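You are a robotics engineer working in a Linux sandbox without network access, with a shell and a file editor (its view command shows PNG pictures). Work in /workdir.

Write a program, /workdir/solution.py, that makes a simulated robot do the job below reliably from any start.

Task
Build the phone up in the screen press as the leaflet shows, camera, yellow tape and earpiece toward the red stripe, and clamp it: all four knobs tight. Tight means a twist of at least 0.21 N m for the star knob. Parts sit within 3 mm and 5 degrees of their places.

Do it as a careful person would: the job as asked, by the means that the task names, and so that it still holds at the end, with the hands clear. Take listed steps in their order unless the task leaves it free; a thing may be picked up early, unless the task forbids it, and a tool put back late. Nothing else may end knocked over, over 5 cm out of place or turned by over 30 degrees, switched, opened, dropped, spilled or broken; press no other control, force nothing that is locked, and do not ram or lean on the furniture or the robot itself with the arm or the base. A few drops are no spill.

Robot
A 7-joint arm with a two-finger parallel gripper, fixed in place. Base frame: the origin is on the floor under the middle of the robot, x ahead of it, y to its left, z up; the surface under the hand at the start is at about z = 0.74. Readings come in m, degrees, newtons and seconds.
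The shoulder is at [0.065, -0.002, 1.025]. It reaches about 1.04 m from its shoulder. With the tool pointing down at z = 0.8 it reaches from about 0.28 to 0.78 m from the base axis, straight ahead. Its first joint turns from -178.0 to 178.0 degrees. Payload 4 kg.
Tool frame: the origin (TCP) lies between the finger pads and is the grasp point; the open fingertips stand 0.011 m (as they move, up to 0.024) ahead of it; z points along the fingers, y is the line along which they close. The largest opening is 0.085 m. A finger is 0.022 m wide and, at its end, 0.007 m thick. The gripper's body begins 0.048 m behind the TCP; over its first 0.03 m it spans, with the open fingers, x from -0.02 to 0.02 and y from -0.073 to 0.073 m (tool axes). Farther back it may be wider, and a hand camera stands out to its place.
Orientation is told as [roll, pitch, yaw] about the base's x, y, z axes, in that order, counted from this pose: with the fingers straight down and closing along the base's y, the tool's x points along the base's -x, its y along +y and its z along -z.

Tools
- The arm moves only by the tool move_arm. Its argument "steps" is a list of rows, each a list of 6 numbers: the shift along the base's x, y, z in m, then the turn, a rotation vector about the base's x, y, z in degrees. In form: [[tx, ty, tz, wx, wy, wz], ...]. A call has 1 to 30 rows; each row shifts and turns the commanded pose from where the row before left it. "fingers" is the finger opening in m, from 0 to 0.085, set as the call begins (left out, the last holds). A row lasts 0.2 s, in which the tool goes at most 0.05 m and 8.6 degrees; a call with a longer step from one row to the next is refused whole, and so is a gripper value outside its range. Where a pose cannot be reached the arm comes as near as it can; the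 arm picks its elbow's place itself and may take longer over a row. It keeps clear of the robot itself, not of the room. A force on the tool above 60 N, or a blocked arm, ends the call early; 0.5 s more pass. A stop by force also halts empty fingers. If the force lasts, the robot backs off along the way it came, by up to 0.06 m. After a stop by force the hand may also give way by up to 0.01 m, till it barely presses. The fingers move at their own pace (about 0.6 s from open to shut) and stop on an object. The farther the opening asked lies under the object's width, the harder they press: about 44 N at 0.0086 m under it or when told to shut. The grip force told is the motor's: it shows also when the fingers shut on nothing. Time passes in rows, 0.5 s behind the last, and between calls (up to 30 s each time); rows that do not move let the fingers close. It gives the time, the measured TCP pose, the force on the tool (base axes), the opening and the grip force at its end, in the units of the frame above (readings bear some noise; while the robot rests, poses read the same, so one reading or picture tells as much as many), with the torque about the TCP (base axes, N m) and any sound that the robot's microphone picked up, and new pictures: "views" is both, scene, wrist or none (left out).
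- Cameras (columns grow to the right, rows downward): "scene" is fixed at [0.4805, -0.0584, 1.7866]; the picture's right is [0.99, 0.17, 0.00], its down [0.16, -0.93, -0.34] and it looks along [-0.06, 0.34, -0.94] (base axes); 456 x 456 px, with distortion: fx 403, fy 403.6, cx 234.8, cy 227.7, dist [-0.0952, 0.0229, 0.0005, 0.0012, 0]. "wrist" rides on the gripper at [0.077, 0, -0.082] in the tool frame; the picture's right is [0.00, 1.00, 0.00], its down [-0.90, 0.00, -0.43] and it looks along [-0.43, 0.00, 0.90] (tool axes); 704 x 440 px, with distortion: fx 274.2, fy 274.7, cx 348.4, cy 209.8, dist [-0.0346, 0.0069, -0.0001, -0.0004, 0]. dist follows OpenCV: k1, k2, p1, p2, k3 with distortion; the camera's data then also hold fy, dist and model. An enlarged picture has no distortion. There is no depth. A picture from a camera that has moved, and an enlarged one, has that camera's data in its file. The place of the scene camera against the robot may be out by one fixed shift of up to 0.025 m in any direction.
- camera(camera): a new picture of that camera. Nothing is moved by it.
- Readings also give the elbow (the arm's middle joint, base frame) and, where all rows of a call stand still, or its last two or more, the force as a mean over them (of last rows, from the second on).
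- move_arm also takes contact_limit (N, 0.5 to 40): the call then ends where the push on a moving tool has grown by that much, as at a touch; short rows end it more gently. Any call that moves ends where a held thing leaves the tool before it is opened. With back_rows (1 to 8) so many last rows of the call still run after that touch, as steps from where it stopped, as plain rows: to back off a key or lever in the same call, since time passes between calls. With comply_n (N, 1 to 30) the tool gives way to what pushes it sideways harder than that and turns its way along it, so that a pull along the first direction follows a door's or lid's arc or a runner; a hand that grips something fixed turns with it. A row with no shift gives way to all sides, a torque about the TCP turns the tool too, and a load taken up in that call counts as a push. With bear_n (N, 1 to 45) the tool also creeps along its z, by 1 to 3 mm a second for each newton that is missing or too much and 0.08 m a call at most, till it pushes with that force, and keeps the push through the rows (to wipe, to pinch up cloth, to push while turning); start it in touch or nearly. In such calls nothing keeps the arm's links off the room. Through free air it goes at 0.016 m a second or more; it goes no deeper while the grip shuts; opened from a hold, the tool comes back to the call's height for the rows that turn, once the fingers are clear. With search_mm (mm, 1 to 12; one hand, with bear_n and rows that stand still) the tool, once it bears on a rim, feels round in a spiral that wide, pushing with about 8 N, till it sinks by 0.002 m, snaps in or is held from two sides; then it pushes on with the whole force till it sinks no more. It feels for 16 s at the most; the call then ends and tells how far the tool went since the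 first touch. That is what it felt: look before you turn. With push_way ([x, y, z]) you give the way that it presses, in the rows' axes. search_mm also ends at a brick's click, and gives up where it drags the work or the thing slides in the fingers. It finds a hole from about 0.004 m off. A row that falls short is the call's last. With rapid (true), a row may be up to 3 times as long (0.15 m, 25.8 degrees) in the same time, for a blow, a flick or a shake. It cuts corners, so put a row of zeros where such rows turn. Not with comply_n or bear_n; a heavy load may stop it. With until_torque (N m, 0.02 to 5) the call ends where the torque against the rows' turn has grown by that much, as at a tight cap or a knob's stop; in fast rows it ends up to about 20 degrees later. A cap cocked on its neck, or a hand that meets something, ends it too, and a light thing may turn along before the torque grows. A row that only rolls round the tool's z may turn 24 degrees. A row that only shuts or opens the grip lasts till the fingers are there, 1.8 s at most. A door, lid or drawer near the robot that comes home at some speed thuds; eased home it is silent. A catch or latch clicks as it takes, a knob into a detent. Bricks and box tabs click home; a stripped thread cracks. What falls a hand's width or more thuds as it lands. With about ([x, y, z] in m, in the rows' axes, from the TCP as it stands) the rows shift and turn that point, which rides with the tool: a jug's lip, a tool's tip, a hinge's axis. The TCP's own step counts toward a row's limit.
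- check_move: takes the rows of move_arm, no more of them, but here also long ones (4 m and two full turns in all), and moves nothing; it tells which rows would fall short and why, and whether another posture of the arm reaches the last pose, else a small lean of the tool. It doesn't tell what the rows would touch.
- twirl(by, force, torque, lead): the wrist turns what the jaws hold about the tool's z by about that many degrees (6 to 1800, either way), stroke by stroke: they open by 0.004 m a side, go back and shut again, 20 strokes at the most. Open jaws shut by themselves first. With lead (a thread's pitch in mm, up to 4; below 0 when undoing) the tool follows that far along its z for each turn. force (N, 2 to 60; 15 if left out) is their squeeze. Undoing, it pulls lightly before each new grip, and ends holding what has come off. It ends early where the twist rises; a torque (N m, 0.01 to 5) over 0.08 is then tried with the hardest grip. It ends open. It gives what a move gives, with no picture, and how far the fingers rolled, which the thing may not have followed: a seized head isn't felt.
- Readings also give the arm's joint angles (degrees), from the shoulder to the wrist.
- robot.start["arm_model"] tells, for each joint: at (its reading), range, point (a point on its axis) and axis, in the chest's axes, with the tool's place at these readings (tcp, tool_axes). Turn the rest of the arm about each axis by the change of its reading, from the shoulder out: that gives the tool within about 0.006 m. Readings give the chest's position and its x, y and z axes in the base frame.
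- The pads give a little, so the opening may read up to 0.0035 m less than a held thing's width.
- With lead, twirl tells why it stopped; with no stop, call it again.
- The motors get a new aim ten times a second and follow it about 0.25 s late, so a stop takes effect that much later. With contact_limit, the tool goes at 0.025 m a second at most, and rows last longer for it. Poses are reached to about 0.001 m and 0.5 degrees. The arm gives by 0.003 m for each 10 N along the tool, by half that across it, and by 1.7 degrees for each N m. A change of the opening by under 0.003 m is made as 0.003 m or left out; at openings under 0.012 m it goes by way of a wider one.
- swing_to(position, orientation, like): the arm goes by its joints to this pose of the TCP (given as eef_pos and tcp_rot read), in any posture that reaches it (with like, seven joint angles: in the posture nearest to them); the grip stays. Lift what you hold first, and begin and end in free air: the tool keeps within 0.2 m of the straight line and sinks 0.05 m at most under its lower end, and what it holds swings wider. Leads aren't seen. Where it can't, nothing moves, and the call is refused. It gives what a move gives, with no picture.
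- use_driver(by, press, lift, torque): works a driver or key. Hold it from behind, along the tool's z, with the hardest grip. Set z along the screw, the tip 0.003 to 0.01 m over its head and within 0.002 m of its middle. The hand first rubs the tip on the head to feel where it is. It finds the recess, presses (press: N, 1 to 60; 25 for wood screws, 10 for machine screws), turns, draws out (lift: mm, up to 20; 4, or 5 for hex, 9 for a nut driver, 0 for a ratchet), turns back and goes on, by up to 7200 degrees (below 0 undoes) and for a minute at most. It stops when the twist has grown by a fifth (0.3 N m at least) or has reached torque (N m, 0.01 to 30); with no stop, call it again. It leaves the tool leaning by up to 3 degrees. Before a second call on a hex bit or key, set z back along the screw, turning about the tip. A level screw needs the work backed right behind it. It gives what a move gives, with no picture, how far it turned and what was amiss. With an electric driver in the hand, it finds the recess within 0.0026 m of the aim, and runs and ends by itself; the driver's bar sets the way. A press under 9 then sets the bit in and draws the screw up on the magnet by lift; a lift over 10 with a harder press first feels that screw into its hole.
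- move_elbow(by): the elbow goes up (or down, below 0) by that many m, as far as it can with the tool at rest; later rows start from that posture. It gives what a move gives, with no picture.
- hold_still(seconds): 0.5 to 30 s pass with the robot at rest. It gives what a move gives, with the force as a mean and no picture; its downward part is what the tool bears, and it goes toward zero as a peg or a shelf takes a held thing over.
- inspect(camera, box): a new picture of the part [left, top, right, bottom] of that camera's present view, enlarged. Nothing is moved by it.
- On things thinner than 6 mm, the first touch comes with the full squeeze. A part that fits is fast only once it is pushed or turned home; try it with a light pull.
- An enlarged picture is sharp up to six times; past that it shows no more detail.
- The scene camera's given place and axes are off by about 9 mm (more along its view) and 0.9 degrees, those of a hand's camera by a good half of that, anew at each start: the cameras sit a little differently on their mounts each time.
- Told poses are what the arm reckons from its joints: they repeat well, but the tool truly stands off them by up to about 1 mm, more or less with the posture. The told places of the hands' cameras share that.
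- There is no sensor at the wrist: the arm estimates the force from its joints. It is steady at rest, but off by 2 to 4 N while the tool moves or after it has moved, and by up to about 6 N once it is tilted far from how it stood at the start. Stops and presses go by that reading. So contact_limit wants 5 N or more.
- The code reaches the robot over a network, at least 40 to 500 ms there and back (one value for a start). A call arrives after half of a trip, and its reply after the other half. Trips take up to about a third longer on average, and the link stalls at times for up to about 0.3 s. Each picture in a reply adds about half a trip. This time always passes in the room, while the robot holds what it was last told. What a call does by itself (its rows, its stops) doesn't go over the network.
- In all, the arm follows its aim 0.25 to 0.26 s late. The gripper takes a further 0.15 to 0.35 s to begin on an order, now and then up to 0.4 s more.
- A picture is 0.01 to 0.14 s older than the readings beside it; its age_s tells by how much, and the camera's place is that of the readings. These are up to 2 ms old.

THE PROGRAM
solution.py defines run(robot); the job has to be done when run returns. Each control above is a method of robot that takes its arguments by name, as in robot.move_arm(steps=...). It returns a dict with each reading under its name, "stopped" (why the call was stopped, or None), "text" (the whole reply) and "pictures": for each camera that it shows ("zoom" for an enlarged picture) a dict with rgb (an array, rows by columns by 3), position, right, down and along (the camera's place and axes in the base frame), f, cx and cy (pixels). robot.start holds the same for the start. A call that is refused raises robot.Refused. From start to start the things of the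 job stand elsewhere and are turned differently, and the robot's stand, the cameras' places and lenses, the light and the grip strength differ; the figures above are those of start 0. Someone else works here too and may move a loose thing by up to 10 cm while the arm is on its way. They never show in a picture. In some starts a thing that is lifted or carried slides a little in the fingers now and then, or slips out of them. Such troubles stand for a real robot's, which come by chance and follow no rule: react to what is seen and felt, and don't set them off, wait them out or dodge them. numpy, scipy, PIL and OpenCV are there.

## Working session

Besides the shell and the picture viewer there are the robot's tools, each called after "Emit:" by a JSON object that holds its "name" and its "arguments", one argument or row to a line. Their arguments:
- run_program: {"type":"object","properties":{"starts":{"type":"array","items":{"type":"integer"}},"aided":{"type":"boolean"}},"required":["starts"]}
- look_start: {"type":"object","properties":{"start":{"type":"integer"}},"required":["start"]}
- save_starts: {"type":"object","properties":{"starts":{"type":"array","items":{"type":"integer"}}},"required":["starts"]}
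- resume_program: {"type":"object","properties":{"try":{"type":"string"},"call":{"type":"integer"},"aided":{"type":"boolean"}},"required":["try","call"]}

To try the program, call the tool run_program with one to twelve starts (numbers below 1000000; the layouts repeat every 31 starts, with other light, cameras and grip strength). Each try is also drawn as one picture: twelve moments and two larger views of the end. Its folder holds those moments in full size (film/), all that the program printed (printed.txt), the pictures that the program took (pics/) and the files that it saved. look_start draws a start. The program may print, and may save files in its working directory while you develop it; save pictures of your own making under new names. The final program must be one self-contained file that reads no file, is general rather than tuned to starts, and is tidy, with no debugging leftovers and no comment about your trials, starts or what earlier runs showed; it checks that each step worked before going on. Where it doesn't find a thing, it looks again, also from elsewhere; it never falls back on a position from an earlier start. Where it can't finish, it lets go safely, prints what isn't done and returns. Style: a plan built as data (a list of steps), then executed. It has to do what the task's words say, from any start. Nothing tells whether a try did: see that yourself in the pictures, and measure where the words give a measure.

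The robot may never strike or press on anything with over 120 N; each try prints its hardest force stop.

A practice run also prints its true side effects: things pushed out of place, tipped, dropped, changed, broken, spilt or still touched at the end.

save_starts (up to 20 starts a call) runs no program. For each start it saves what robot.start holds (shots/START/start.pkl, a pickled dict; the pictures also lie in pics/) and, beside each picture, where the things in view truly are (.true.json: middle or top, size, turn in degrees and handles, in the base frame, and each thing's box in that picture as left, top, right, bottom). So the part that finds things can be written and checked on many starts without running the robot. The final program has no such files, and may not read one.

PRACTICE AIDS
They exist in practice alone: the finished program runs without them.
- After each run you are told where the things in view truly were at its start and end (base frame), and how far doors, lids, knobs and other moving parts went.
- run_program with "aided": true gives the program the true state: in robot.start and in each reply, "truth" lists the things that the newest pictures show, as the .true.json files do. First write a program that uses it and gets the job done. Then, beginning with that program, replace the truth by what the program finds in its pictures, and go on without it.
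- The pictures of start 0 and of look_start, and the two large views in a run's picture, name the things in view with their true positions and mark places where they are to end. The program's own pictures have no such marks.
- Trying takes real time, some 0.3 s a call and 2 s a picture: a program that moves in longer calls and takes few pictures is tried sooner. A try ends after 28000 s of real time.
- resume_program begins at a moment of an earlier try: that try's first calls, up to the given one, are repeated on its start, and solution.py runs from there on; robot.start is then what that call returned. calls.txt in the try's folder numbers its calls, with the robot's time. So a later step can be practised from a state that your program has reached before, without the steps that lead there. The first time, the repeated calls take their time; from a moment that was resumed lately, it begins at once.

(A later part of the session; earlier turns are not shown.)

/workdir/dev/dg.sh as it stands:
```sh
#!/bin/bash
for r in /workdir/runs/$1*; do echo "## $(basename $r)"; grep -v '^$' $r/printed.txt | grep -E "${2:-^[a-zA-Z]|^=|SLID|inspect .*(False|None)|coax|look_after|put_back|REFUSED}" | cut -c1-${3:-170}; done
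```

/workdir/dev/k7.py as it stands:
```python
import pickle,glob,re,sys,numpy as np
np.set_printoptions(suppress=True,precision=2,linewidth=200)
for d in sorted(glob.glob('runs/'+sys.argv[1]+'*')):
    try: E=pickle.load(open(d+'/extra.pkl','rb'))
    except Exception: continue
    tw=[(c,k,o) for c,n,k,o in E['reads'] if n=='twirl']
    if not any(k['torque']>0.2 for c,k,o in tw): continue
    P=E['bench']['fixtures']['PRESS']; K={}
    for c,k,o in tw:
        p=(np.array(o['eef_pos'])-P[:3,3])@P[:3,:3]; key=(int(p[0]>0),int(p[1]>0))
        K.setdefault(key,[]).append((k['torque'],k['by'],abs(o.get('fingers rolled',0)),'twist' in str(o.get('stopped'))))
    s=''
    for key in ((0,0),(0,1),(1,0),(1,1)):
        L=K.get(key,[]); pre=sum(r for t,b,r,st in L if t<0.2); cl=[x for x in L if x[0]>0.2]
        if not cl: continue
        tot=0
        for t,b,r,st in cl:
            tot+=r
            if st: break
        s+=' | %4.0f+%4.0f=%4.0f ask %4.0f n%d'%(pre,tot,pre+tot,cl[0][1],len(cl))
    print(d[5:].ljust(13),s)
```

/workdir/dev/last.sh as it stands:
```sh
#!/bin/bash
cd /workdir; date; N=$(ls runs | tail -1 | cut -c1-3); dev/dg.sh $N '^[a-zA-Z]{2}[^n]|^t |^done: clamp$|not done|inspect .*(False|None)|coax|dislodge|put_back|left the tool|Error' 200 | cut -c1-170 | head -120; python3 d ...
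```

Emit:
{"name": "run_program", "arguments": {
  "starts": [1009,4,17,1035,1040,1033]
}}

```text
start 1009: the program ran to its end; ended at 2827 s after 1348 calls; force stops 0; side effects: none; picture: runs/059_start1009/film.png
truly, at the start (base frame, m): gold phone housing middle [0.104, 0.428, 0.76], turned -44.0 degrees; blue logic board middle [0.019, 0.551, 0.758], turned -44.0 degrees; flat phone battery middle [0.095, 0.63, 0.758], turned -44.0 degrees; new phone screen middle [0.166, 0.493, 0.758], turned -44.0 degrees; orange pressure pad middle [0.229, 0.558, 0.76], turned -44.0 degrees; blue corner stop middle [0.338, 0.485, 0.751], turned -80.0 degrees; blue corner stop middle [0.239, 0.282, 0.751], turned -113.0 degrees; blue corner stop middle [0.479, 0.094, 0.754], turned -78.0 degrees; blue corner stop middle [0.614, -0.032, 0.746], turned -144.0 degrees; clamp bar middle [0.482, 0.26, 0.761], turned -45.0 degrees; clamp bar middle [0.522, 0.221, 0.761], turned -45.0 degrees; yellow spacer middle [0.206, 0.349, 0.745], turned -83.0 degrees; yellow spacer middle [0.662, -0.009, 0.745], turned -18.0 degrees; yellow spacer middle [0.647, 0.278, 0.745], turned 58.0 degrees; yellow spacer middle [0.483, 0.332, 0.745], turned 137.0 degrees; star knob middle [0.453, 0.448, 0.75], turned -46.0 degrees
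truly, at the end (base frame, m): gold phone housing middle [0.332, 0.361, 0.762], turned -46.0 degrees; new phone screen middle [0.333, 0.361, 0.767], turned -45.0 degrees; orange pressure pad middle [0.332, 0.361, 0.774], turned 135.0 degrees; blue corner stop middle [0.356, 0.297, 0.76], turned -135.0 degrees; blue corner stop middle [0.309, 0.424, 0.76], turned 45.0 degrees; blue corner stop middle [0.395, 0.337, 0.76], turned -46.0 degrees; blue corner stop middle [0.269, 0.384, 0.76], turned 134.0 degrees; clamp bar middle [0.355, 0.337, 0.783], turned 135.0 degrees; clamp bar middle [0.309, 0.383, 0.783], turned 135.0 degrees; yellow spacer middle [0.389, 0.371, 0.793], turned 120.0 degrees; yellow spacer middle [0.342, 0.416, 0.793], turned -129.0 degrees; star knob middle [0.388, 0.371, 0.808], turned -36.0 degrees; star knob middle [0.322, 0.305, 0.808], turned -98.0 degrees; star knob middle [0.343, 0.416, 0.808], turned 116.0 degrees; star knob middle [0.277, 0.35, 0.808], turned -37.0 degrees; press leaflet middle [0.55, 0.572, 0.873], turned -46.0 degrees

start 4: the program ran to its end; ended at 2662 s after 1320 calls; force stops 0; side effects: none; picture: runs/059_start4/film.png
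truly, at the start (base frame, m): gold phone housing middle [0.196, 0.417, 0.76], turned -54.0 degrees; blue logic board middle [0.133, 0.553, 0.758], turned -54.0 degrees; flat phone battery middle [0.221, 0.619, 0.758], turned -54.0 degrees; new phone screen middle [0.268, 0.471, 0.758], turned -54.0 degrees; orange pressure pad middle [0.341, 0.524, 0.76], turned -54.0 degrees; blue corner stop middle [0.353, 0.267, 0.75], turned 173.0 degrees; blue corner stop middle [0.587, 0.325, 0.751], turned -176.0 degrees; blue corner stop middle [0.394, 0.101, 0.746], turned -19.0 degrees; blue corner stop middle [0.762, -0.041, 0.746], turned 114.0 degrees; clamp bar middle [0.601, 0.234, 0.761], turned -47.0 degrees; clamp bar middle [0.639, 0.193, 0.761], turned -47.0 degrees; yellow spacer middle [0.848, 0.211, 0.745], turned 152.0 degrees; yellow spacer middle [0.5, 0.009, 0.745], turned -166.0 degrees; yellow spacer middle [0.716, -0.133, 0.745], turned -108.0 degrees; yellow spacer middle [0.704, 0.273, 0.749], turned -42.0 degrees; star knob middle [0.354, 0.219, 0.75], turned -50.0 degrees
truly, at the end (base frame, m): gold phone housing middle [0.438, 0.325, 0.762], turned -45.0 degrees; new phone screen middle [0.438, 0.325, 0.767], turned -45.0 degrees; orange pressure pad middle [0.439, 0.326, 0.774], turned -45.0 degrees; blue corner stop middle [0.375, 0.349, 0.76], turned 135.0 degrees; blue corner stop middle [0.415, 0.388, 0.76], turned 45.0 degrees; blue corner stop middle [0.462, 0.262, 0.76], turned -135.0 degrees; blue corner stop middle [0.502, 0.302, 0.76], turned -46.0 degrees; clamp bar middle [0.417, 0.348, 0.783], turned -45.0 degrees; clamp bar middle [0.462, 0.302, 0.783], turned -45.0 degrees; yellow spacer middle [0.45, 0.381, 0.793], turned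 -20.0 degrees; yellow spacer middle [0.495, 0.336, 0.793], turned 33.0 degrees; yellow spacer middle [0.429, 0.27, 0.793], turned -85.0 degrees; star knob middle [0.428, 0.269, 0.808], turned 87.0 degrees; star knob middle [0.494, 0.336, 0.808], turned -126.0 degrees; star knob middle [0.449, 0.381, 0.808], turned -7.0 degrees; star knob middle [0.383, 0.315, 0.808], turned 126.0 degrees

start 17: the program ran to its end; ended at 1500 s after 802 calls; force stops 0; side effects: none; picture: runs/059_start17/film.png
truly, at the start (base frame, m): gold phone housing middle [0.104, 0.428, 0.76], turned -44.0 degrees; blue logic board middle [0.019, 0.551, 0.758], turned -44.0 degrees; flat phone battery middle [0.095, 0.63, 0.758], turned -44.0 degrees; new phone screen middle [0.166, 0.493, 0.758], turned -44.0 degrees; orange pressure pad middle [0.229, 0.558, 0.76], turned -44.0 degrees; blue corner stop middle [0.338, 0.485, 0.751], turned -80.0 degrees; blue corner stop middle [0.239, 0.282, 0.751], turned -113.0 degrees; blue corner stop middle [0.479, 0.094, 0.754], turned -78.0 degrees; blue corner stop middle [0.614, -0.032, 0.746], turned -144.0 degrees; clamp bar middle [0.482, 0.26, 0.761], turned -45.0 degrees; clamp bar middle [0.522, 0.221, 0.761], turned -45.0 degrees; yellow spacer middle [0.206, 0.349, 0.745], turned -83.0 degrees; yellow spacer middle [0.662, -0.009, 0.745], turned -18.0 degrees; yellow spacer middle [0.647, 0.278, 0.745], turned 58.0 degrees; yellow spacer middle [0.483, 0.332, 0.745], turned 137.0 degrees; star knob middle [0.453, 0.448, 0.75], turned -46.0 degrees
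truly, at the end (base frame, m): gold phone housing middle [0.333, 0.36, 0.762], turned -45.0 degrees; orange pressure pad middle [0.331, 0.361, 0.774], turned 135.0 degrees; blue corner stop middle [0.356, 0.297, 0.76], turned -135.0 degrees; blue corner stop middle [0.309, 0.424, 0.761], turned 45.0 degrees; blue corner stop middle [0.395, 0.337, 0.76], turned -45.0 degrees; blue corner stop middle [0.269, 0.384, 0.761], turned 135.0 degrees; clamp bar middle [0.406, 0.306, 0.768], turned 121.0 degrees; clamp bar middle [0.355, 0.338, 0.783], turned 135.0 degrees; yellow spacer middle [0.206, 0.349, 0.745], turned -83.0 degrees; yellow spacer middle [0.662, -0.009, 0.745], turned -18.0 degrees; yellow spacer middle [0.647, 0.278, 0.745], turned 58.0 degrees; yellow spacer middle [0.483, 0.332, 0.745], turned 137.0 degrees; star knob middle [0.453, 0.448, 0.75], turned -46.0 degrees; star knob middle [0.728, 0.237, 0.75], turned -34.0 degrees; star knob middle [0.295, 0.203, 0.75], turned -108.0 degrees; star knob middle [0.718, 0.066, 0.75], turned 46.0 degrees

start 1035: the program ran to its end; ended at 2893 s after 1198 calls; force stops 0; side effects: none; picture: runs/059_start1035/film.png
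truly, at the start (base frame, m): gold phone housing middle [0.125, 0.431, 0.76], turned -42.0 degrees; blue logic board middle [0.036, 0.551, 0.758], turned -42.0 degrees; flat phone battery middle [0.109, 0.633, 0.758], turned -42.0 degrees; new phone screen middle [0.185, 0.498, 0.758], turned -42.0 degrees; orange pressure pad middle [0.245, 0.565, 0.76], turned -42.0 degrees; blue corner stop middle [0.264, 0.226, 0.751], turned 26.0 degrees; blue corner stop middle [0.664, 0.015, 0.751], turned -44.0 degrees; blue corner stop middle [0.482, 0.129, 0.759], turned -136.0 degrees; blue corner stop middle [0.329, 0.111, 0.748], turned 46.0 degrees; clamp bar middle [0.482, 0.26, 0.761], turned -45.0 degrees; clamp bar middle [0.522, 0.221, 0.761], turned -45.0 degrees; yellow spacer middle [0.641, 0.08, 0.753], turned -149.0 degrees; yellow spacer middle [0.596, 0.325, 0.745], turned 88.0 degrees; yellow spacer middle [0.705, 0.069, 0.745], turned 59.0 degrees; yellow spacer middle [0.518, 0.119, 0.753], turned 52.0 degrees; star knob middle [0.598, 0.044, 0.758], turned -166.0 degrees
truly, at the end (base frame, m): gold phone housing middle [0.332, 0.36, 0.762], turned -45.0 degrees; new phone screen middle [0.332, 0.36, 0.767], turned -45.0 degrees; orange pressure pad middle [0.332, 0.361, 0.774], turned 134.0 degrees; blue corner stop middle [0.355, 0.297, 0.76], turned -135.0 degrees; blue corner stop middle [0.269, 0.384, 0.76], turned 135.0 degrees; blue corner stop middle [0.309, 0.424, 0.76], turned 45.0 degrees; blue corner stop middle [0.395, 0.337, 0.76], turned -45.0 degrees; clamp bar middle [0.355, 0.339, 0.783], turned -45.0 degrees; clamp bar middle [0.31, 0.384, 0.783], turned -45.0 degrees; yellow spacer middle [0.389, 0.372, 0.793], turned 168.0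 degrees; yellow spacer middle [0.344, 0.416, 0.793], turned -170.0 degrees; star knob middle [0.277, 0.35, 0.808], turned -95.0 degrees; star knob middle [0.343, 0.416, 0.808], turned 26.0 degrees; star knob middle [0.388, 0.371, 0.808], turned 141.0 degrees; star knob middle [0.322, 0.305, 0.808], turned -100.0 degrees; press leaflet middle [0.585, 0.537, 0.873], turned -48.0 degrees

start 1040: the program ran to its end; ended at 2796 s after 1335 calls; force stops 0; side effects: none; picture: runs/059_start1040/film.png
truly, at the start (base frame, m): gold phone housing middle [0.104, 0.428, 0.76], turned -44.0 degrees; blue logic board middle [0.018, 0.551, 0.758], turned -44.0 degrees; flat phone battery middle [0.094, 0.63, 0.758], turned -44.0 degrees; new phone screen middle [0.166, 0.493, 0.758], turned -44.0 degrees; orange pressure pad middle [0.228, 0.558, 0.76], turned -44.0 degrees; blue corner stop middle [0.338, 0.485, 0.751], turned -80.0 degrees; blue corner stop middle [0.239, 0.282, 0.751], turned -113.0 degrees; blue corner stop middle [0.479, 0.094, 0.754], turned -78.0 degrees; blue corner stop middle [0.614, -0.032, 0.746], turned -144.0 degrees; clamp bar middle [0.482, 0.26, 0.761], turned -45.0 degrees; clamp bar middle [0.522, 0.221, 0.761], turned -45.0 degrees; yellow spacer middle [0.206, 0.349, 0.745], turned -83.0 degrees; yellow spacer middle [0.662, -0.009, 0.745], turned -18.0 degrees; yellow spacer middle [0.647, 0.278, 0.745], turned 58.0 degrees; yellow spacer middle [0.483, 0.332, 0.745], turned 137.0 degrees; star knob middle [0.453, 0.448, 0.75], turned -46.0 degrees
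truly, at the end (base frame, m): gold phone housing middle [0.333, 0.361, 0.762], turned -45.0 degrees; new phone screen middle [0.332, 0.361, 0.767], turned -45.0 degrees; orange pressure pad middle [0.333, 0.36, 0.774], turned -44.0 degrees; blue corner stop middle [0.356, 0.297, 0.76], turned -136.0 degrees; blue corner stop middle [0.309, 0.424, 0.76], turned 44.0 degrees; blue corner stop middle [0.396, 0.338, 0.76], turned -45.0 degrees; blue corner stop middle [0.269, 0.384, 0.76], turned 135.0 degrees; clamp bar middle [0.356, 0.337, 0.783], turned -45.0 degrees; clamp bar middle [0.309, 0.383, 0.783], turned -45.0 degrees; yellow spacer middle [0.322, 0.305, 0.793], turned 116.0 degrees; yellow spacer middle [0.344, 0.416, 0.793], turned -120.0 degrees; yellow spacer middle [0.388, 0.372, 0.793], turned -145.0 degrees; star knob middle [0.388, 0.371, 0.808], turned -95.0 degrees; star knob middle [0.343, 0.416, 0.808], turned -95.0 degrees; star knob middle [0.322, 0.305, 0.808], turned -158.0 degrees; star knob middle [0.276, 0.35, 0.808], turned -33.0 degrees

start 1033: the program ran to its end; ended at 2416 s after 1201 calls; force stops 0; side effects: none; picture: runs/059_start1033/film.png
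truly, at the start (base frame, m): gold phone housing middle [0.156, 0.477, 0.76], turned -35.0 degrees; blue logic board middle [0.052, 0.586, 0.758], turned -35.0 degrees; flat phone battery middle [0.115, 0.676, 0.758], turned -35.0 degrees; new phone screen middle [0.207, 0.551, 0.758], turned -35.0 degrees; orange pressure pad middle [0.259, 0.624, 0.76], turned -35.0 degrees; blue corner stop middle [0.359, 0.159, 0.751], turned 128.0 degrees; blue corner stop middle [0.305, 0.231, 0.751], turned -122.0 degrees; blue corner stop middle [0.438, 0.084, 0.746], turned -101.0 degrees; blue corner stop middle [0.46, 0.192, 0.758], turned -13.0 degrees; clamp bar middle [0.553, 0.26, 0.761], turned -45.0 degrees; clamp bar middle [0.593, 0.22, 0.761], turned -45.0 degrees; yellow spacer middle [0.407, 0.139, 0.753], turned 91.0 degrees; yellow spacer middle [0.677, 0.064, 0.753], turned 57.0 degrees; yellow spacer middle [0.549, -0.001, 0.753], turned -31.0 degrees; yellow spacer middle [0.381, 0.212, 0.745], turned -160.0 degrees; star knob middle [0.695, -0.073, 0.75], turned -65.0 degrees
truly, at the end (base frame, m): gold phone housing middle [0.403, 0.361, 0.762], turned -45.0 degrees; new phone screen middle [0.403, 0.361, 0.767], turned -45.0 degrees; orange pressure pad middle [0.403, 0.361, 0.774], turned -45.0 degrees; blue corner stop middle [0.34, 0.384, 0.76], turned 134.0 degrees; blue corner stop middle [0.427, 0.297, 0.76], turned -136.0 degrees; blue corner stop middle [0.467, 0.337, 0.761], turned -45.0 degrees; blue corner stop middle [0.38, 0.424, 0.76], turned 46.0 degrees; clamp bar middle [0.426, 0.338, 0.783], turned 135.0 degrees; clamp bar middle [0.381, 0.383, 0.783], turned 135.0 degrees; yellow spacer middle [0.415, 0.416, 0.793], turned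 149.0 degrees; yellow spacer middle [0.46, 0.371, 0.793], turned 59.0 degrees; star knob middle [0.347, 0.35, 0.808], turned -98.0 degrees; star knob middle [0.414, 0.416, 0.808], turned -123.0 degrees; star knob middle [0.459, 0.371, 0.808], turned -5.0 degrees; star knob middle [0.393, 0.305, 0.808], turned 150.0 degrees; press leaflet middle [0.662, 0.525, 0.873], turned -53.0 degrees
```

```bash
cd /workdir; dev/last.sh; grep -h -A12 'choose.*w30' runs/059*/printed.txt | grep -E 'choose|pick|SLID|lower|let_go|left' | cut -c1-130 | head -70
```

```text
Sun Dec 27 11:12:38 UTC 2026
## 059_start1009
corner stops: the part does not sit in the fingers as it should; trying again
 put_back #128 p33 
   #236 swing_to {} -> the held thing left the tool; the commanded pose is now the measured one [602.3 108.4 948. ] F [-1.1, -2.8, -0.1] M [0.38, -0.18, -0.16] op 26.4  
corner stops: the part slipped out of the fingers; trying again
star knobs: the part is not where it was; trying again
done: clamp
t 2827.4 real 1395.3450663089752 cpu 127.488239538
## 059_start1033
done: clamp
t 2416.1 real 1225.7503521442413 cpu 110.07746814
## 059_start1035
done: clamp
t 2892.8 real 1410.3818051815033 cpu 104.678919175
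## 059_start1040
   #819 swing_to {} -> the held thing left the tool; the commanded pose is now the measured one [472.5 251.5 844.9] F [0.0, -1.4, 0.5] M [0.16, 0.17, -0.06] op 9.2  
spacers: the part slipped out of the fingers; trying again
star knobs: the part is not where it was; trying again
star knobs: the part is not where it was; trying again
star knobs: the part is not where it was; trying again
star knobs: the part is not where it was; trying again
done: clamp
t 2795.8 real 1410.9386384487152 cpu 128.817746955
## 059_start17
   #547 swing_to {} -> the held thing left the tool; the commanded pose is now the measured one [368.  333.  843.7] F [0.3, -1.0, -0.4] M [-0.07, -0.11, -0.13] op 11.3  
 inspect #567 p166 None
clamp bars: the part does not sit in its seat; trying again
clamp bars: the hand has no room at the part; trying again
clamp bars: the hand has no room at the part; trying again
clamp bars: the hand has no room at the part; trying again
clamp bars: the hand has no room at the part; trying again
 dislodge #716 p213 
clamp bars: the hand has no room at the part; trying again
clamp bars: the hand has no room at the part; trying again
clamp bars: the hand has no room at the part; trying again
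clamp bars: the hand has no room at the part; trying again
clamp bars: the hand has no room at the part; trying again
 dislodge #773 p233 
 dislodge #792 p237 
stopped: the part cannot be got hold of
not done: clamp bars, spacers, star knobs, clamp
t 1500.1 real 792.2534146308899 cpu 180.454375057
## 059_start4
spacers: the fingers met something on their way to the part; trying again
done: clamp
t 2662.4 real 1328.4250137805939 cpu 113.040393013
059_start1009  |  922+ 891=1813 ask  804 n3 |  910+ 897=1807 ask  816 n3 |  922+ 875=1797 ask  804 n3 |  920+ 877=1797 ask  806 n3
059_start1033  |  922+ 876=1798 ask  804 n3 |  910+ 897=1807 ask  816 n3 |  922+ 885=1807 ask  804 n3 |  920+ 902=1822 ask  806 n3
059_start1035  |  922+ 890=1812 ask  804 n4 |  922+ 875=1797 ask  804 n4 |  922+ 910=1832 ask  804 n4 |  922+ 875=1797 ask  804 n4
059_start1040  |  920+ 917=1837 ask  806 n4 |  910+ 903=1813 ask  816 n4 |  922+ 899=1821 ask  804 n4 |  920+ 900=1820 ask  806 n4
059_start4     |  922+ 885=1807 ask  804 n3 |  920+ 903=1823 ask  806 n3 |  922+ 876=1798 ask  804 n3 |  920+ 893=1813 ask  806 n3
 choose #221 p56 w30+12 23>20 seat
 pick #235 p58 op 29.6 grip 17
   #236 swing_to {} -> the held thing left the tool; the commanded pose is now the measured one [602.3 108.4 948. ] F [-1.1, -2.8,
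 let_go #236 [373.4  18.  160.6] yaw 172.8 tilt 2.3 F [-1.1 -2.8 -0.1]
 choose #251 p62 w21+12 30>50 down [585.7  99.4 765.9] yaw -131.9 tilt 101.0
 pick #265 p64 op 20.8 grip 25
 let_go #271 [363.8  -2.3   7.8] yaw -86.2 tilt 101.1 F [-1.5 -1.1  0.3]
 choose #370 p88 w30+12 23>20 seat
 pick #384 p90 op 29.6 grip 18
 lower #400 p94 short -0.2 lag [0.   0.   2.82] F [ 0.4 -2.3  7.7]
 let_go #402 [-64.9 -32.1  -0.1] yaw -0.2 tilt 0.2 F [ 0.4 -2.2  7.6]
 choose #85 p22 w30+12 23>20 seat
 pick #99 p24 op 29.6 grip 21
 lower #115 p28 short -0.1 lag [0.4  0.17 1.88] F [ 0.9 -3.1  2.9]
 let_go #117 [-64.7  31.8  -0. ] yaw -89.9 tilt 0.1 F [ 1.  -3.   3.1]
 choose #187 p50 w30+6 8>34 down [613.7  82.1 759.7] yaw -56.1 tilt 26.7
 pick #200 p52 op 29.6 grip 20
 let_go #207 [345.5 -53.5   1.9] yaw -12.0 tilt 26.7 F [ 1.8  0.1 -1.4]
 choose #220 p56 w30+12 23>20 seat
 pick #234 p58 op 29.2 grip 20
 lower #249 p62 short 0.2 lag [-0.2  -0.3   2.44] F [-0.8 -4.1  3.9]
 let_go #251 [64.7 31.4  0.1] yaw -179.8 tilt 0.1 F [-0.8 -4.1  3.9]
 choose #186 p50 w30+12 23>20 seat
 pick #200 p52 op 29.6 grip 19
 lower #215 p56 short 0.5 lag [-0.3   0.27  2.54] F [-0.8 -0.9  4.9]
 let_go #217 [65.2 32.7  0.5] yaw 179.9 tilt 0.1 F [-0.6 -0.7  5. ]
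 choose #237 p64 w30+12 23>20 seat
 pick #251 p66 op 29.6 grip 19
 lower #266 p70 short 0.2 lag [0.17 0.18 2.24] F [-1.5 -1.1  5.4]
 let_go #268 [-65.5 -32.5   0.4] yaw -0.1 tilt 0.3 F [-1.4 -1.2  5.3]
 choose #187 p51 w30+12 23>20 seat
 pick #201 p53 op 29.3 grip 17
 lower #215 p57 short 0.1 lag [ 0.08 -0.09  2.19] F [ 0.6 -0.4  2.2]
 let_go #217 [65.3 32.8  0.3] yaw -179.9 tilt 0.1 F [ 0.5 -0.3  2.4]
 choose #236 p65 w30+12 23>20 seat
 pick #250 p67 op 29.6 grip 18
 lower #267 p71 short 0.2 lag [0.   0.1  3.17] F [-0.4 -1.3  5.5]
 let_go #268 [-65.8 -32.4   0.2] yaw -0.1 tilt 0.3 F [-0.4 -1.3  5.5]
 choose #187 p52 w30+12 2>42 down [553.6 138.3 761.7] yaw -23.6 tilt 26.7
 pick #200 p54 op 29.6 grip 17
 let_go #207 [213.7 -53.6   3.1] yaw 21.1 tilt 26.8 F [0.1 0.8 0. ]
 choose #223 p59 w30+12 28>15 seat
 pick #237 p61 op 29.6 grip 16
 lower #252 p65 short 0.1 lag [0.1  0.2  2.17] F [-0.7 -1.6  3.2]
 let_go #254 [65.3 31.8 -0.3] yaw -179.9 tilt 0.3 F [-0.6 -1.4  3.3]
 choose #307 p79 w30+6 25>20 seat
 pick #321 p81 op 29.6 grip 17
 lower #338 p85 short 0.1 lag [0.   0.   3.07] F [ 0.2 -0.9  3.8]
 let_go #339 [ 64.5 -33.3  -0.4] yaw 90.0 tilt 0.4 F [ 0.2 -0.9  3.8]
```

```bash
cd /workdir && ls runs | tail -8 && wc -l src/*.py && cat dev/build.sh && ls dev
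```

```text
057_start4
058_start4
059_start1009
059_start1033
059_start1035
059_start1040
059_start17
059_start4
    38 src/00_head.py
   142 src/10_geometry.py
   322 src/20_vision.py
   105 src/25_chart.py
   117 src/30_models.py
   100 src/40_hand.py
   172 src/45_recognise.py
   187 src/50_arm.py
    81 src/55_grips.py
    80 src/58_plan.py
   240 src/60_bench.py
   154 src/65_move.py
   120 src/70_find.py
   152 src/75_choose.py
   420 src/80_work.py
    10 src/90_run.py
  2440 total
#!/bin/bash
cd /workdir; cat src/*.py "$@" > solution.py; python3 -m py_compile solution.py && wc -l solution.py
_sol.py
_state.py
b1.py
b2.py
base.py
build.sh
bundle.py
c1.py
c2.py
c3.py
c4.py
c5.py
c6.py
dg.sh
e1.py
e2.py
e3.py
e4.py
e40.py
e41.py
e5.py
e6.py
e7.py
ed.py
grip1.py
grip2.py
h1.py
h2.py
k10.py
k11.py
k12.py
k7.py
k8.py
k9.py
last.sh
leaf1.png
leaf2.png
leaf3.png
m.png
m1.png
m2.png
meas1.py
meas2.py
meas3.py
meas4.py
meas5.py
meas6.py
mem.py
mkreplay.py
mkres.py
mont.py
mount0.pkl
o1.py
o10.py
o11.py
o12.py
o13.py
o2.py
o3.py
o4.py
o5.py
o6.py
o7.py
o8.py
o9.py
off.py
p1.py
p2.py
r1.py
r2.py
r3.py
r4.py
r5.py
r6.py
r7.py
r8.py
rd.py
rec.py
replay.py
scenes_a.png
scenes_b.png
scenes_c.png
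sv.py
sv0.py
sweeps
t1.py
t10.py
t11.py
t2.py
t3.py
t4.py
t5.py
t6.py
t7.py
t8.py
t9.py
v1.py
v2.py
v3.py
viz.py
wr_a.png
```

```bash
cd /workdir && cat src/00_head.py src/10_geometry.py src/50_arm.py src/55_grips.py src/58_plan.py
```

```text
"""Build the phone up in the screen press and clamp it.

The job is a list of steps (PLAN). Every step finds its part with the hand camera, fits a
model of it to the pictures, grips it, measures how it sits in the fingers, sets it in and
looks at the result. Lengths are in metres and angles in degrees; shapes are given in mm.
"""
from collections import Counter
from dataclasses import dataclass, field, replace
from functools import lru_cache, reduce
from itertools import product

import cv2
import numpy as np
from scipy.optimize import least_squares
from scipy.spatial import ConvexHull
from scipy.spatial.transform import Rotation

MM = 0.001
X, Y, Z = np.eye(3)
TABLE_LEVEL, REACH = 0.74, 0.98


class Trouble(Exception):
    """A step did not work out."""


class Slip(Trouble):
    """The part has left the fingers."""


class Blocked(Trouble):
    """The arm cannot get to a place."""


class Hopeless(Trouble):
    """Trying again would not help."""


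# ---------------------------------------------------------------- geometry

def unit(v):
    v = np.asarray(v, float)
    return v / np.maximum(np.linalg.norm(v, axis=-1, keepdims=True), 1e-12)


def turn(axis, degrees):
    return cv2.Rodrigues(unit(axis) * np.radians(degrees))[0]


def rotvec(R):
    return Rotation.from_matrix(R).as_rotvec()


def pose(R=np.eye(3), p=(0, 0, 0)):
    T = np.eye(4)
    T[:3, :3], T[:3, 3] = R, p
    return T


def flat(x, y, z=0.0, yaw=0.0):
    return pose(turn(Z, yaw), (x, y, z))


def inv(T):
    return pose(T[:3, :3].T, -T[:3, :3].T @ T[:3, 3])


def apply(T, points):
    return np.asarray(points, float) @ T[:3, :3].T + T[:3, 3]


def shifted(T, by):
    return pose(T[:3, :3], T[:3, 3] + by)


def nudged(T, d):
    """T after a shift d[:3] and a turn d[3:] (radians) about its own origin, in outer axes."""
    return pose(cv2.Rodrigues(np.array(d[3:], float))[0] @ T[:3, :3], T[:3, 3] + d[:3])


def difference(A, B):
    """The d for which nudged(B, d) is A."""
    return np.r_[A[:3, 3] - B[:3, 3], rotvec(A[:3, :3] @ B[:3, :3].T)]


def apart(A, B):
    d = difference(A, B)
    return np.linalg.norm(d[:3]), np.degrees(np.linalg.norm(d[3:]))


def gap(a, b):
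    """The distance between two points as seen from above."""
    return np.hypot(a[0] - b[0], a[1] - b[1])


def angle(a, b):
    return np.degrees(np.arccos(np.clip(unit(a) @ unit(b), -1, 1)))


def heading(v):
    return np.degrees(np.arctan2(v[1], v[0]))


def aligning(a, b):
    """The least turn that brings direction a to direction b."""
    axis = np.cross(a, b)
    if np.linalg.norm(axis) < 1e-9:
        axis = np.cross(a, X if abs(unit(a)[0]) < 0.9 else Y)
    return turn(axis, angle(a, b))


def levelled(T):
    return pose(aligning(T[:3, 2], Z) @ T[:3, :3], T[:3, 3])


def rect(x0, x1, y0, y1, z):
    return np.array([[x0, y0, z], [x1, y0, z], [x1, y1, z], [x0, y1, z]], float) * MM


def circle(x, y, radius, z, n=32):
    a = np.arange(n) * 2 * np.pi / n
    return np.c_[x + radius * np.cos(a), y + radius * np.sin(a), np.full(n, z)] * MM


def rounded(half_x, half_y, radius, z):
    a = np.radians(np.linspace(0, 90, 5))
    corners = [(1, 1), (-1, 1), (-1, -1), (1, -1)]
    return np.vstack([np.c_[sx * (half_x - radius) + radius * np.cos(a + k * np.pi / 2),
                            sy * (half_y - radius) + radius * np.sin(a + k * np.pi / 2),
                            np.full(5, z)] for k, (sx, sy) in enumerate(corners)]) * MM


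class Solid:
    """A convex body, given by rings of corner points; `tint` is the channel it stands out in."""

    def __init__(self, *rings, tint=None):
        self.points, self.tint = np.vstack(rings), tint
        self.planes = np.unique(ConvexHull(self.points).equations.round(7), axis=0)

    def hides(self, eye, points, margin=-0.12 * MM):
        """Which points lie behind the body or in it, as seen from the eye."""
        start = self.planes[:, :3] @ eye + self.planes[:, 3] - margin
        slope = (points - eye) @ self.planes[:, :3].T
        slope[np.abs(slope) < 1e-12] = 1e-12
        t = -start / slope
        enter = np.where(slope < 0, t, 0).max(1)
        leave = np.where(slope > 0, t, 1).min(1)
        return np.maximum(enter, 0) < np.minimum(leave, 1)


def block(x0, x1, y0, y1, z0, z1, tint=None):
    return Solid(rect(x0, x1, y0, y1, z0), rect(x0, x1, y0, y1, z1), tint=tint)


def cylinder(x, y, radius, z0, z1, tint=None, n=32):
    return Solid(circle(x, y, radius, z0, n), circle(x, y, radius, z1, n), tint=tint)


@dataclass
class Mark:
    """A flat patch, counter-clockwise about its face's normal, that stands out in a channel."""
    ring: np.ndarray
    tint: str
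    sides: tuple = None


@dataclass(eq=False)
class Shape:
    """A thing's model. `pattern` lists the patches of paint that it shows from above."""
    solids: list
    marks: list = field(default_factory=list)
    pitch: float = 1.5 * MM
    pattern: list = None

    def __post_init__(self):
        self.points = np.vstack([s.points for s in self.solids])
        self.middle = (self.points.min(0) + self.points.max(0)) / 2
        self.radius = np.linalg.norm(self.points - self.middle, axis=1).max()


# ---------------------------------------------------------------- the arm

class Chain:
    """The arm's kinematics, from the model that the robot gives."""

    def __init__(self, start):
        model = start['arm_model']
        chest = pose(Rotation.from_matrix(np.transpose(start['chest axes'])).as_matrix(), start['chest position'])
        self.at, self.range = np.array(model['at']), np.array(model['range'])
        self.points = apply(chest, model['point'])
        self.axes = unit(np.array(model['axis']) @ chest[:3, :3].T)
        self.tool = chest @ pose(Rotation.from_matrix(np.transpose(model['tool_axes'])).as_matrix(), model['tcp'])
        self.shoulder = np.r_[self.points[0, :2], self.points[1, 2]]
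        joints = [self.points[1], self.points[3], self.points[5], self.tool[:3, 3]]
        self.upper, self.fore, self.hand = np.linalg.norm(np.diff(joints, axis=0), axis=1)

    def forward(self, joints):
        T = np.eye(4)
        for point, axis, change in zip(self.points, self.axes, joints - self.at):
            R = turn(axis, change)
            T = T @ pose(R, point - R @ point)
        return T @ self.tool

    @staticmethod
    def way(a, b, step):
        """The joint angles between two postures."""
        return np.linspace(a, b, int(np.abs(b - a).max() / step) + 3)[1:-1]

    def posture(self, T, spare=0):
        """Joint angles for a tool pose with the elbow up, or None. `spare` keeps farther from the arm's limits."""
        wrist = T[:3, 3] - self.hand * T[:3, 2] - self.shoulder
        span, out = np.linalg.norm(wrist), np.hypot(*wrist[:2])
        if span > self.upper + self.fore - (3 + 4 * spare) * MM or out < 0.165 + 5 * MM * spare:
            return None
        elbow = np.arccos((span ** 2 - self.upper ** 2 - self.fore ** 2) / (2 * self.upper * self.fore))
        lift = np.arctan2(out, wrist[2]) - np.arctan2(self.fore * np.sin(elbow), self.upper + self.fore * np.cos(elbow))
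        base, lift, elbow = heading(wrist), np.degrees(lift), np.degrees(elbow)
        R = (turn(Z, base) @ turn(Y, lift + elbow)).T @ T[:3, :3] @ turn(Z, 180)
        bend = angle(R[:, 2], Z)
        joints = np.array([base, lift, 0, elbow, -heading(R[:, 2]), bend, -heading([-R[2, 0], R[2, 1]])])
        margin = np.array([3, 3, 3, 3, 38, 2, 5]) + 2.5 * spare
        inside = (joints > self.range[:, 0] + margin) & (joints < self.range[:, 1] - margin)
        return joints if inside.all() and bend > 12 + 2 * spare else None


def tool_pose(reading):
    return pose(Rotation.from_euler('xyz', reading['tcp_rot'], degrees=True).as_matrix() @ DOWN, reading['eef_pos'])


def rows_between(A, B, step=0.04, spin=8.0):
    d = difference(B, A)
    row = np.r_[d[:3], np.degrees(d[3:])]
    n = int(max(1, np.ceil(np.linalg.norm(row[:3]) / step), np.ceil(np.linalg.norm(row[3:]) / spin)))
    return [(row / n).tolist()] * n


REST = [0.0] * 6


class Arm:
    """Moves and pictures. `T` is the tool's measured pose and `aim` the commanded one."""

    def __init__(self, robot):
        self.robot, self.chain = robot, Chain(robot.start)
        self.offset, self.mount, self.pairs = np.zeros(6), np.eye(4), []
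        self.note(robot.start)
        self.aim = self.T
        self.lens = View(robot.start['pictures']['wrist'])
        self.camera, self.gains = inv(self.T) @ self.lens.told, white_balance(self.lens.rgb)

    def note(self, reading, still=False):
        self.reading, self.still = reading, still
        self.T = nudged(tool_pose(reading), self.offset)
        self.joints = np.array(reading['joint angles'])
        self.opening = reading['opening']
        self.force = np.array(reading['wrist_force'])
        if 'left the tool' in str(reading.get('stopped')):
            self.aim = self.T
            raise Slip('the part slipped out of the fingers')
        return reading

    def rows(self, rows, **options):
        """Run rows; tells whether they ran to their end."""
        for first in range(0, len(rows), 30):
            some = rows[first:first + 30]
            self.note(self.robot.move_arm(steps=some, **options))
            for row in some:
                self.aim = nudged(self.aim, np.r_[row[:3], np.radians(row[3:])])
            shift, spin = apart(self.aim, self.T)
            if self.reading['stopped'] or 'bear_n' in options or shift > 8 * MM or spin > 3:
                self.aim = self.T
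                return False
        return True

    def line(self, T, step=0.04, **options):
        return self.rows(rows_between(self.aim, T, step) + [REST], **options)

    def shift(self, by, step=0.04, **options):
        return self.line(shifted(self.aim, by), step, **options)

    def fingers(self, opening):
        self.rows([REST] * 2, fingers=float(np.clip(opening, 0, 0.085)))
        for _ in range(4):
            before = self.opening
            self.rows([REST])
            if abs(self.opening - before) < 0.15 * MM:
                break

    def swing(self, T, joints):
        """Go to a pose by the joints, or else by rows along the same way; tells whether it got there."""
        asked = nudged(T, -self.offset)
        orientation = Rotation.from_matrix(asked[:3, :3] @ DOWN).as_euler('xyz', degrees=True)
        try:
            self.note(self.robot.swing_to(position=asked[:3, 3].tolist(), orientation=orientation.tolist(),
                                          like=joints.tolist()))
        except self.robot.Refused:
            way = [self.aim] + [self.chain.forward(q) for q in self.chain.way(self.joints, joints, 6)] + [T]
            return self.rows(sum(map(rows_between, way, way[1:]), []) + [REST])
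        arrived = not self.reading['stopped'] and apart(T, self.T)[0] < 8 * MM
        self.aim = T if arrived else self.T
        return arrived

    def misses(self, T):
        """How far, as seen from above, the fingertips stand off their place at a tool pose."""
        tips = np.array([[-0.02, 0, 0.02], [0.02, 0, 0.02]])
        return max(map(gap, apply(T, tips), apply(self.T, tips)))

    def settle(self, T, within):
        """Come close to a pose. The joints stick, so each try comes in anew by the same short run."""
        sideways = unit(np.cross(Z, T[:3, 3] - self.chain.shoulder))
        aim = T
        for count in range(10):
            away = nudged(aim, np.r_[3 * MM * (sideways + Z), -T[:3, 2] * np.radians(1.2)])
            if not self.rows(rows_between(self.aim, away) + [REST] + rows_between(away, aim) + [REST] * 4):
                return
            self.still, off = True, difference(T, self.T)
            if self.misses(T) < within * (1 + count / 10) and abs(off[2]) < 0.7 * MM:
                return
            aim = nudged(aim, 0.7 * off * [1, 1, 1, 0, 0, 1])

    def view(self, picture):
        """A picture from the hand. Its camera's place also tells where the tool stands."""
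        view = View(picture, self.mount, self.gains)
        self.pairs.append((tool_pose(self.reading), view.told))
        self.T = view.told @ inv(self.camera)
        view.hand = [(solid, self.T) for solid in hand_solids(self.opening)]
        return view

    def reconcile(self):
        """Find the fixed offset between the tool's readings and the places told for its camera."""
        def errors(d):
            gaps = [difference(nudged(T, d[:6]) @ nudged(self.camera, d[6:]), told) for T, told in self.pairs]
            return np.r_[np.ravel(np.array(gaps) * [1, 1, 1, 0.17, 0.17, 0.17]) / (0.15 * MM),
                         d[:3] / (np.array([1, 1, 0.1]) * MM), d[3:6] / np.radians(0.1)]

        d = least_squares(errors, np.zeros(12), x_scale=MM).x
        self.aim, self.T = (nudged(T, d[:6] - self.offset) for T in (self.aim, self.T))
        self.offset, self.camera = d[:6], nudged(self.camera, d[6:])

    def rest(self):
        """Wait till the arm has crept to its aim."""
        if not self.still:
            self.note(self.robot.hold_still(seconds=0.6), True)

    def picture(self):
        self.rest()
        return self.view(self.robot.camera(camera='wrist')['pictures']['wrist'])

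    def zoom(self, points, border=0.006):
        """An enlarged picture from the hand that shows the points."""
        self.rest()
        self.lens.T = self.T @ self.camera @ self.mount
        pixels = self.lens.project(points)
        extra = border * self.lens.scale(np.mean(points, 0))
        low, high = pixels.min(0) - extra, pixels.max(0) + extra
        size = self.lens.size
        half = size / 2 * np.clip(((high - low) / size).max(), 1 / 6, 0.99)
        middle = np.clip((low + high) / 2, half, size - half)
        box = np.round(np.r_[middle - half, middle + half]).astype(int).tolist()
        return self.view(self.robot.inspect(camera='wrist', box=box)['pictures']['zoom'])

    def looking(self, target, distance, R):
        """The tool pose, turned as R, that has the target at this distance in the picture's middle."""
        camera = self.camera @ self.mount
        return pose(R, target - R @ (distance * camera[:3, 2] + camera[:3, 3]))


# ---------------------------------------------------------------- how the parts can be held

@dataclass
class Grips:
    """Poses of the tool in a part's frame, the part's width at each and how weak a hold that is."""
    poses: np.ndarray
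    widths: np.ndarray
    weakness: np.ndarray

    def __add__(self, other):
        return Grips(*(np.concatenate(pair) for pair in zip(vars(self).values(), vars(other).values())))

    def __getitem__(self, some):
        return Grips(self.poses[some], self.widths[some], self.weakness[some])

    def leans(self, up):
        """How far the tool leans with this direction of the part up."""
        return np.degrees(np.arccos(np.clip(-self.poses[:, :3, 2] @ up, -1, 1)))

    def lowest(self, up, play):
        """The level of the fingertips' lowest corner along this direction, shut or opened by `play`."""
        x, y, z, origin = np.abs(self.poses[:, :3, 0] @ up), np.abs(self.poses[:, :3, 1] @ up), \
            self.poses[:, :3, 2] @ up, self.poses[:, :3, 3] @ up
        return np.minimum(*(origin + z * fingertip(opening) - x * 11 * MM - y * (opening / 2 + 7.5 * MM)
                            for opening in (self.widths, self.widths + play)))


def grips_at(axis, way, points, width, weakness):
    """The grips that close along `axis`, point along `way` and have the fingertips at the points (mm)."""
    poses = [pose(R, point * MM - way * fingertip(width * MM))
             for R in (np.column_stack([np.cross(y, way), y, way]) for y in (axis, -axis)) for point in points]
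    return Grips(np.array(poses).reshape(-1, 4, 4), np.full(len(poses), width * MM), np.tile(weakness, 2))


def slanted_grips(axis, width, corner, across, along, weakness=0.0):
    """Grips from all sides on a patch (mm) that both pads can press."""
    spots = np.array(corner) + [a * np.array(across) + b * np.array(along)
                                for a, b in product(np.linspace(0, 1, 7), np.linspace(0, 1, 13))]
    axis, middle, grips = unit(axis), spots.mean(0), []
    depth, aside = np.array(list(product(np.arange(-1, 10), (0, -3, 3, -6, 6)))).T[:, :, None]
    for way in (turn(axis, spin) @ (-Z if abs(axis[2]) < 0.5 else X) for spin in range(0, 360, 5)):
        side = np.cross(axis, way)
        share = (((spots - middle) @ way < depth - 1) & (np.abs((spots - middle) @ side - aside) < 10.5)).mean(1)
        scant = np.maximum(4 - depth[:, 0] + ((spots - middle) @ way).min(), 0)
        cost = weakness + 6 * (1 - share) ** 2 + 1.5 * scant + np.abs(aside[:, 0]) / 8 + np.abs(depth[:, 0] - 7) / 10
        grips.append(grips_at(axis, way, (middle + depth * way + aside * side)[share > 0.3], width, cost[share > 0.3]))
    return sum(grips[1:], grips[0])


def edge_grips(axis, width, length, top, deepest=-6.5, middle=0.0, weakness=0.0):
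    """Grips from above on two edges (mm) of a flat part. The deeper, the farther it can slide and still be held."""
    spots = [(aside, tips) for aside in (0, 6, -6, 14, -14, 26, -26, 40, -40) for tips in np.arange(top - 1.5, deepest - 0.1, -0.5)
             if abs(aside) < length / 2 - 6]
    points = np.array([(middle + aside) * np.abs(np.cross(axis, Z)) + tips * Z for aside, tips in spots])
    cost = np.array([weakness + abs(aside) / 10 + abs(top - tips - 11.5) / 2 for aside, tips in spots])
    some = [grips_at(axis, turn(axis, lean) @ -Z, points, width, cost + abs(lean) / 5) for lean in (0, -15, 15)]
    return sum(some[1:], some[0])


@lru_cache(maxsize=None)
def grips_of(shape):
    if shape is STOP:
        return (slanted_grips(Y, 21, (-6, 4.5, 0), (9, 0, 0), (0, 0, 12))
                + slanted_grips(X, 21, (4.5, -6, 0), (0, 9, 0), (0, 0, 12))
                + slanted_grips((1, -1, 0), 29.7, (4.5, 4.5, 0), (0, 0, 0), (0, 0, 12), 0.5)
                + slanted_grips(Z, 23, (-1.8, -1.8, 2), (3.6, 0, 0), (0, 3.6, 0), 6))
    if shape is SPACER:
        return sum((slanted_grips(turn(Z, spin) @ X, 19, (0, 0, 0), (0, 0, 0), (0, 0, 10))
                    for spin in range(0, 180, 15)), slanted_grips(Z, 10, (-6, -6, 5), (12, 0, 0), (0, 12, 0), 1))
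    if shape is KNOB:
        some = [slanted_grips(turn(Z, spin) @ X, 28.5, (0, 0, 9), (0, 0, 0), (0, 0, 10.5)) for spin in range(0, 180, 30)]
        return sum(some[1:], some[0])
    if shape is BOARD:
        return (edge_grips(X, 36.8, 50, 1.2) + edge_grips(Y, 50, 36.8, 1.2, weakness=0.5)
                + edge_grips(Y, 44, 23, 3.9, 1.7, -5))
    if shape is BATTERY:
        return edge_grips(X, 56.4, 50, 4.5) + edge_grips(Y, 50, 56.4, 4.5, weakness=0.5)
    half_x, half_y, top = shape.points.max(0) / MM
    return edge_grips(X, 2 * half_x, 2 * half_y, top) if shape is BAR else edge_grips(Y, 2 * half_y, 2 * half_x, top)


# ---------------------------------------------------------------- the job

ANY_YAW, LEAD = tuple(range(0, 360, 30)), 1.25


@dataclass(eq=False)
class Surveying:
    """The press, the other fixtures and the parts are found."""
    name: str
    tries: int


@dataclass(eq=False)
class Fitting:
    """A step of the leaflet: parts of one shape, and their seats on the press.

    `entry`: how high (mm) over its seat a part first meets anything.
    `margin`: how far (mm) beside its seat it still finds its way in.
    `thread`: how much (mm) of that way it is screwed.
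    `push`: the force (N) that takes it down.
    `yaws`: the turns about z that leave it the same.
    `lean`: how far the hand may lean while it sets the part in.
    `guide`: the thing whose edges show where the seat is.
    """
    name: str
    shape: Shape
    seats: list
    entry: float
    margin: float = 1.4
    thread: float = 0.0
    push: float = 6.0
    yaws: tuple = (0,)
    lean: float = 16.0
    guide: Shape = PRESS

    def nearest(self, goal, T):
        """A seat, turned as near to pose T as leaves the part the same."""
        way = (inv(goal) @ T)[:3, 0]
        yaws = [heading(way)] if self.yaws is ANY_YAW else self.yaws
        return goal @ flat(0, 0, 0, max(yaws, key=lambda yaw: turn(Z, yaw)[:, 0] @ way))

    def holds(self, goal, T):
        """Whether a part at pose T sits in a seat."""
        off = (apply(T, self.shape.points) - apply(self.nearest(goal, T), self.shape.points)) / MM
        return np.hypot(*off.T[:2]).max() < 3 and off[:, 2].max() < 2.2 + 0.6 * self.thread


@dataclass(eq=False)
class Clamping:
    """The knobs are turned crosswise, round by round, till all hold against the round's torque (N m).

    Within `gap` mm of its spacer a knob gets only `turn` degrees a round, so that the bars stay level.
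    The later rounds ask for less, since the pads of a weak hand slip on a knob that is well tight.
    """
    name: str
    knobs: Fitting
    gap: float
    turn: float
    torques: tuple


def seat(x, y, z, yaw=0):
    return flat(x * MM, y * MM, z * MM, yaw)


KNOBS = Fitting('star knobs', KNOB, [seat(x, y, 40.1) for x, y in STUDS], 7.4, thread=6.4, push=4, yaws=ANY_YAW, lean=1)
PLAN = [
    Surveying('survey', tries=3),
    Fitting('corner stops', STOP, [seat(x, y, 0, 90 * k) for k, (x, y) in enumerate(HOLES)], 9.5, push=10, lean=23),
    Fitting('housing', HOUSING, [seat(0, 0, 0)], 13.5),
    Fitting('logic board', BOARD, [seat(39.6, 0, 2.2)], 5.8, margin=0.8, guide=HOUSING),
    Fitting('battery', BATTERY, [seat(-12.95, 0, 2.2)], 5.8, margin=0.8, guide=HOUSING),
    Fitting('screen', SCREEN, [seat(0, 0, 8)], 5.5),
    Fitting('pressure pad', PAD, [seat(0, 0, 11.3)], 2.2, yaws=(0, 180)),
    Fitting('clamp bars', BAR, [seat(x, 0, 20.1) for x in (-32, 32)], 27.4, yaws=(0, 180)),
    Fitting('spacers', SPACER, [seat(x, y, 30.1) for x, y in STUDS], 17.4, yaws=ANY_YAW, lean=23),
    KNOBS,
    Clamping('clamp', KNOBS, gap=0.65, turn=70, torques=(0.4,) * 4 + (0.31,) * 3 + (0.26,) * 10)]
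```

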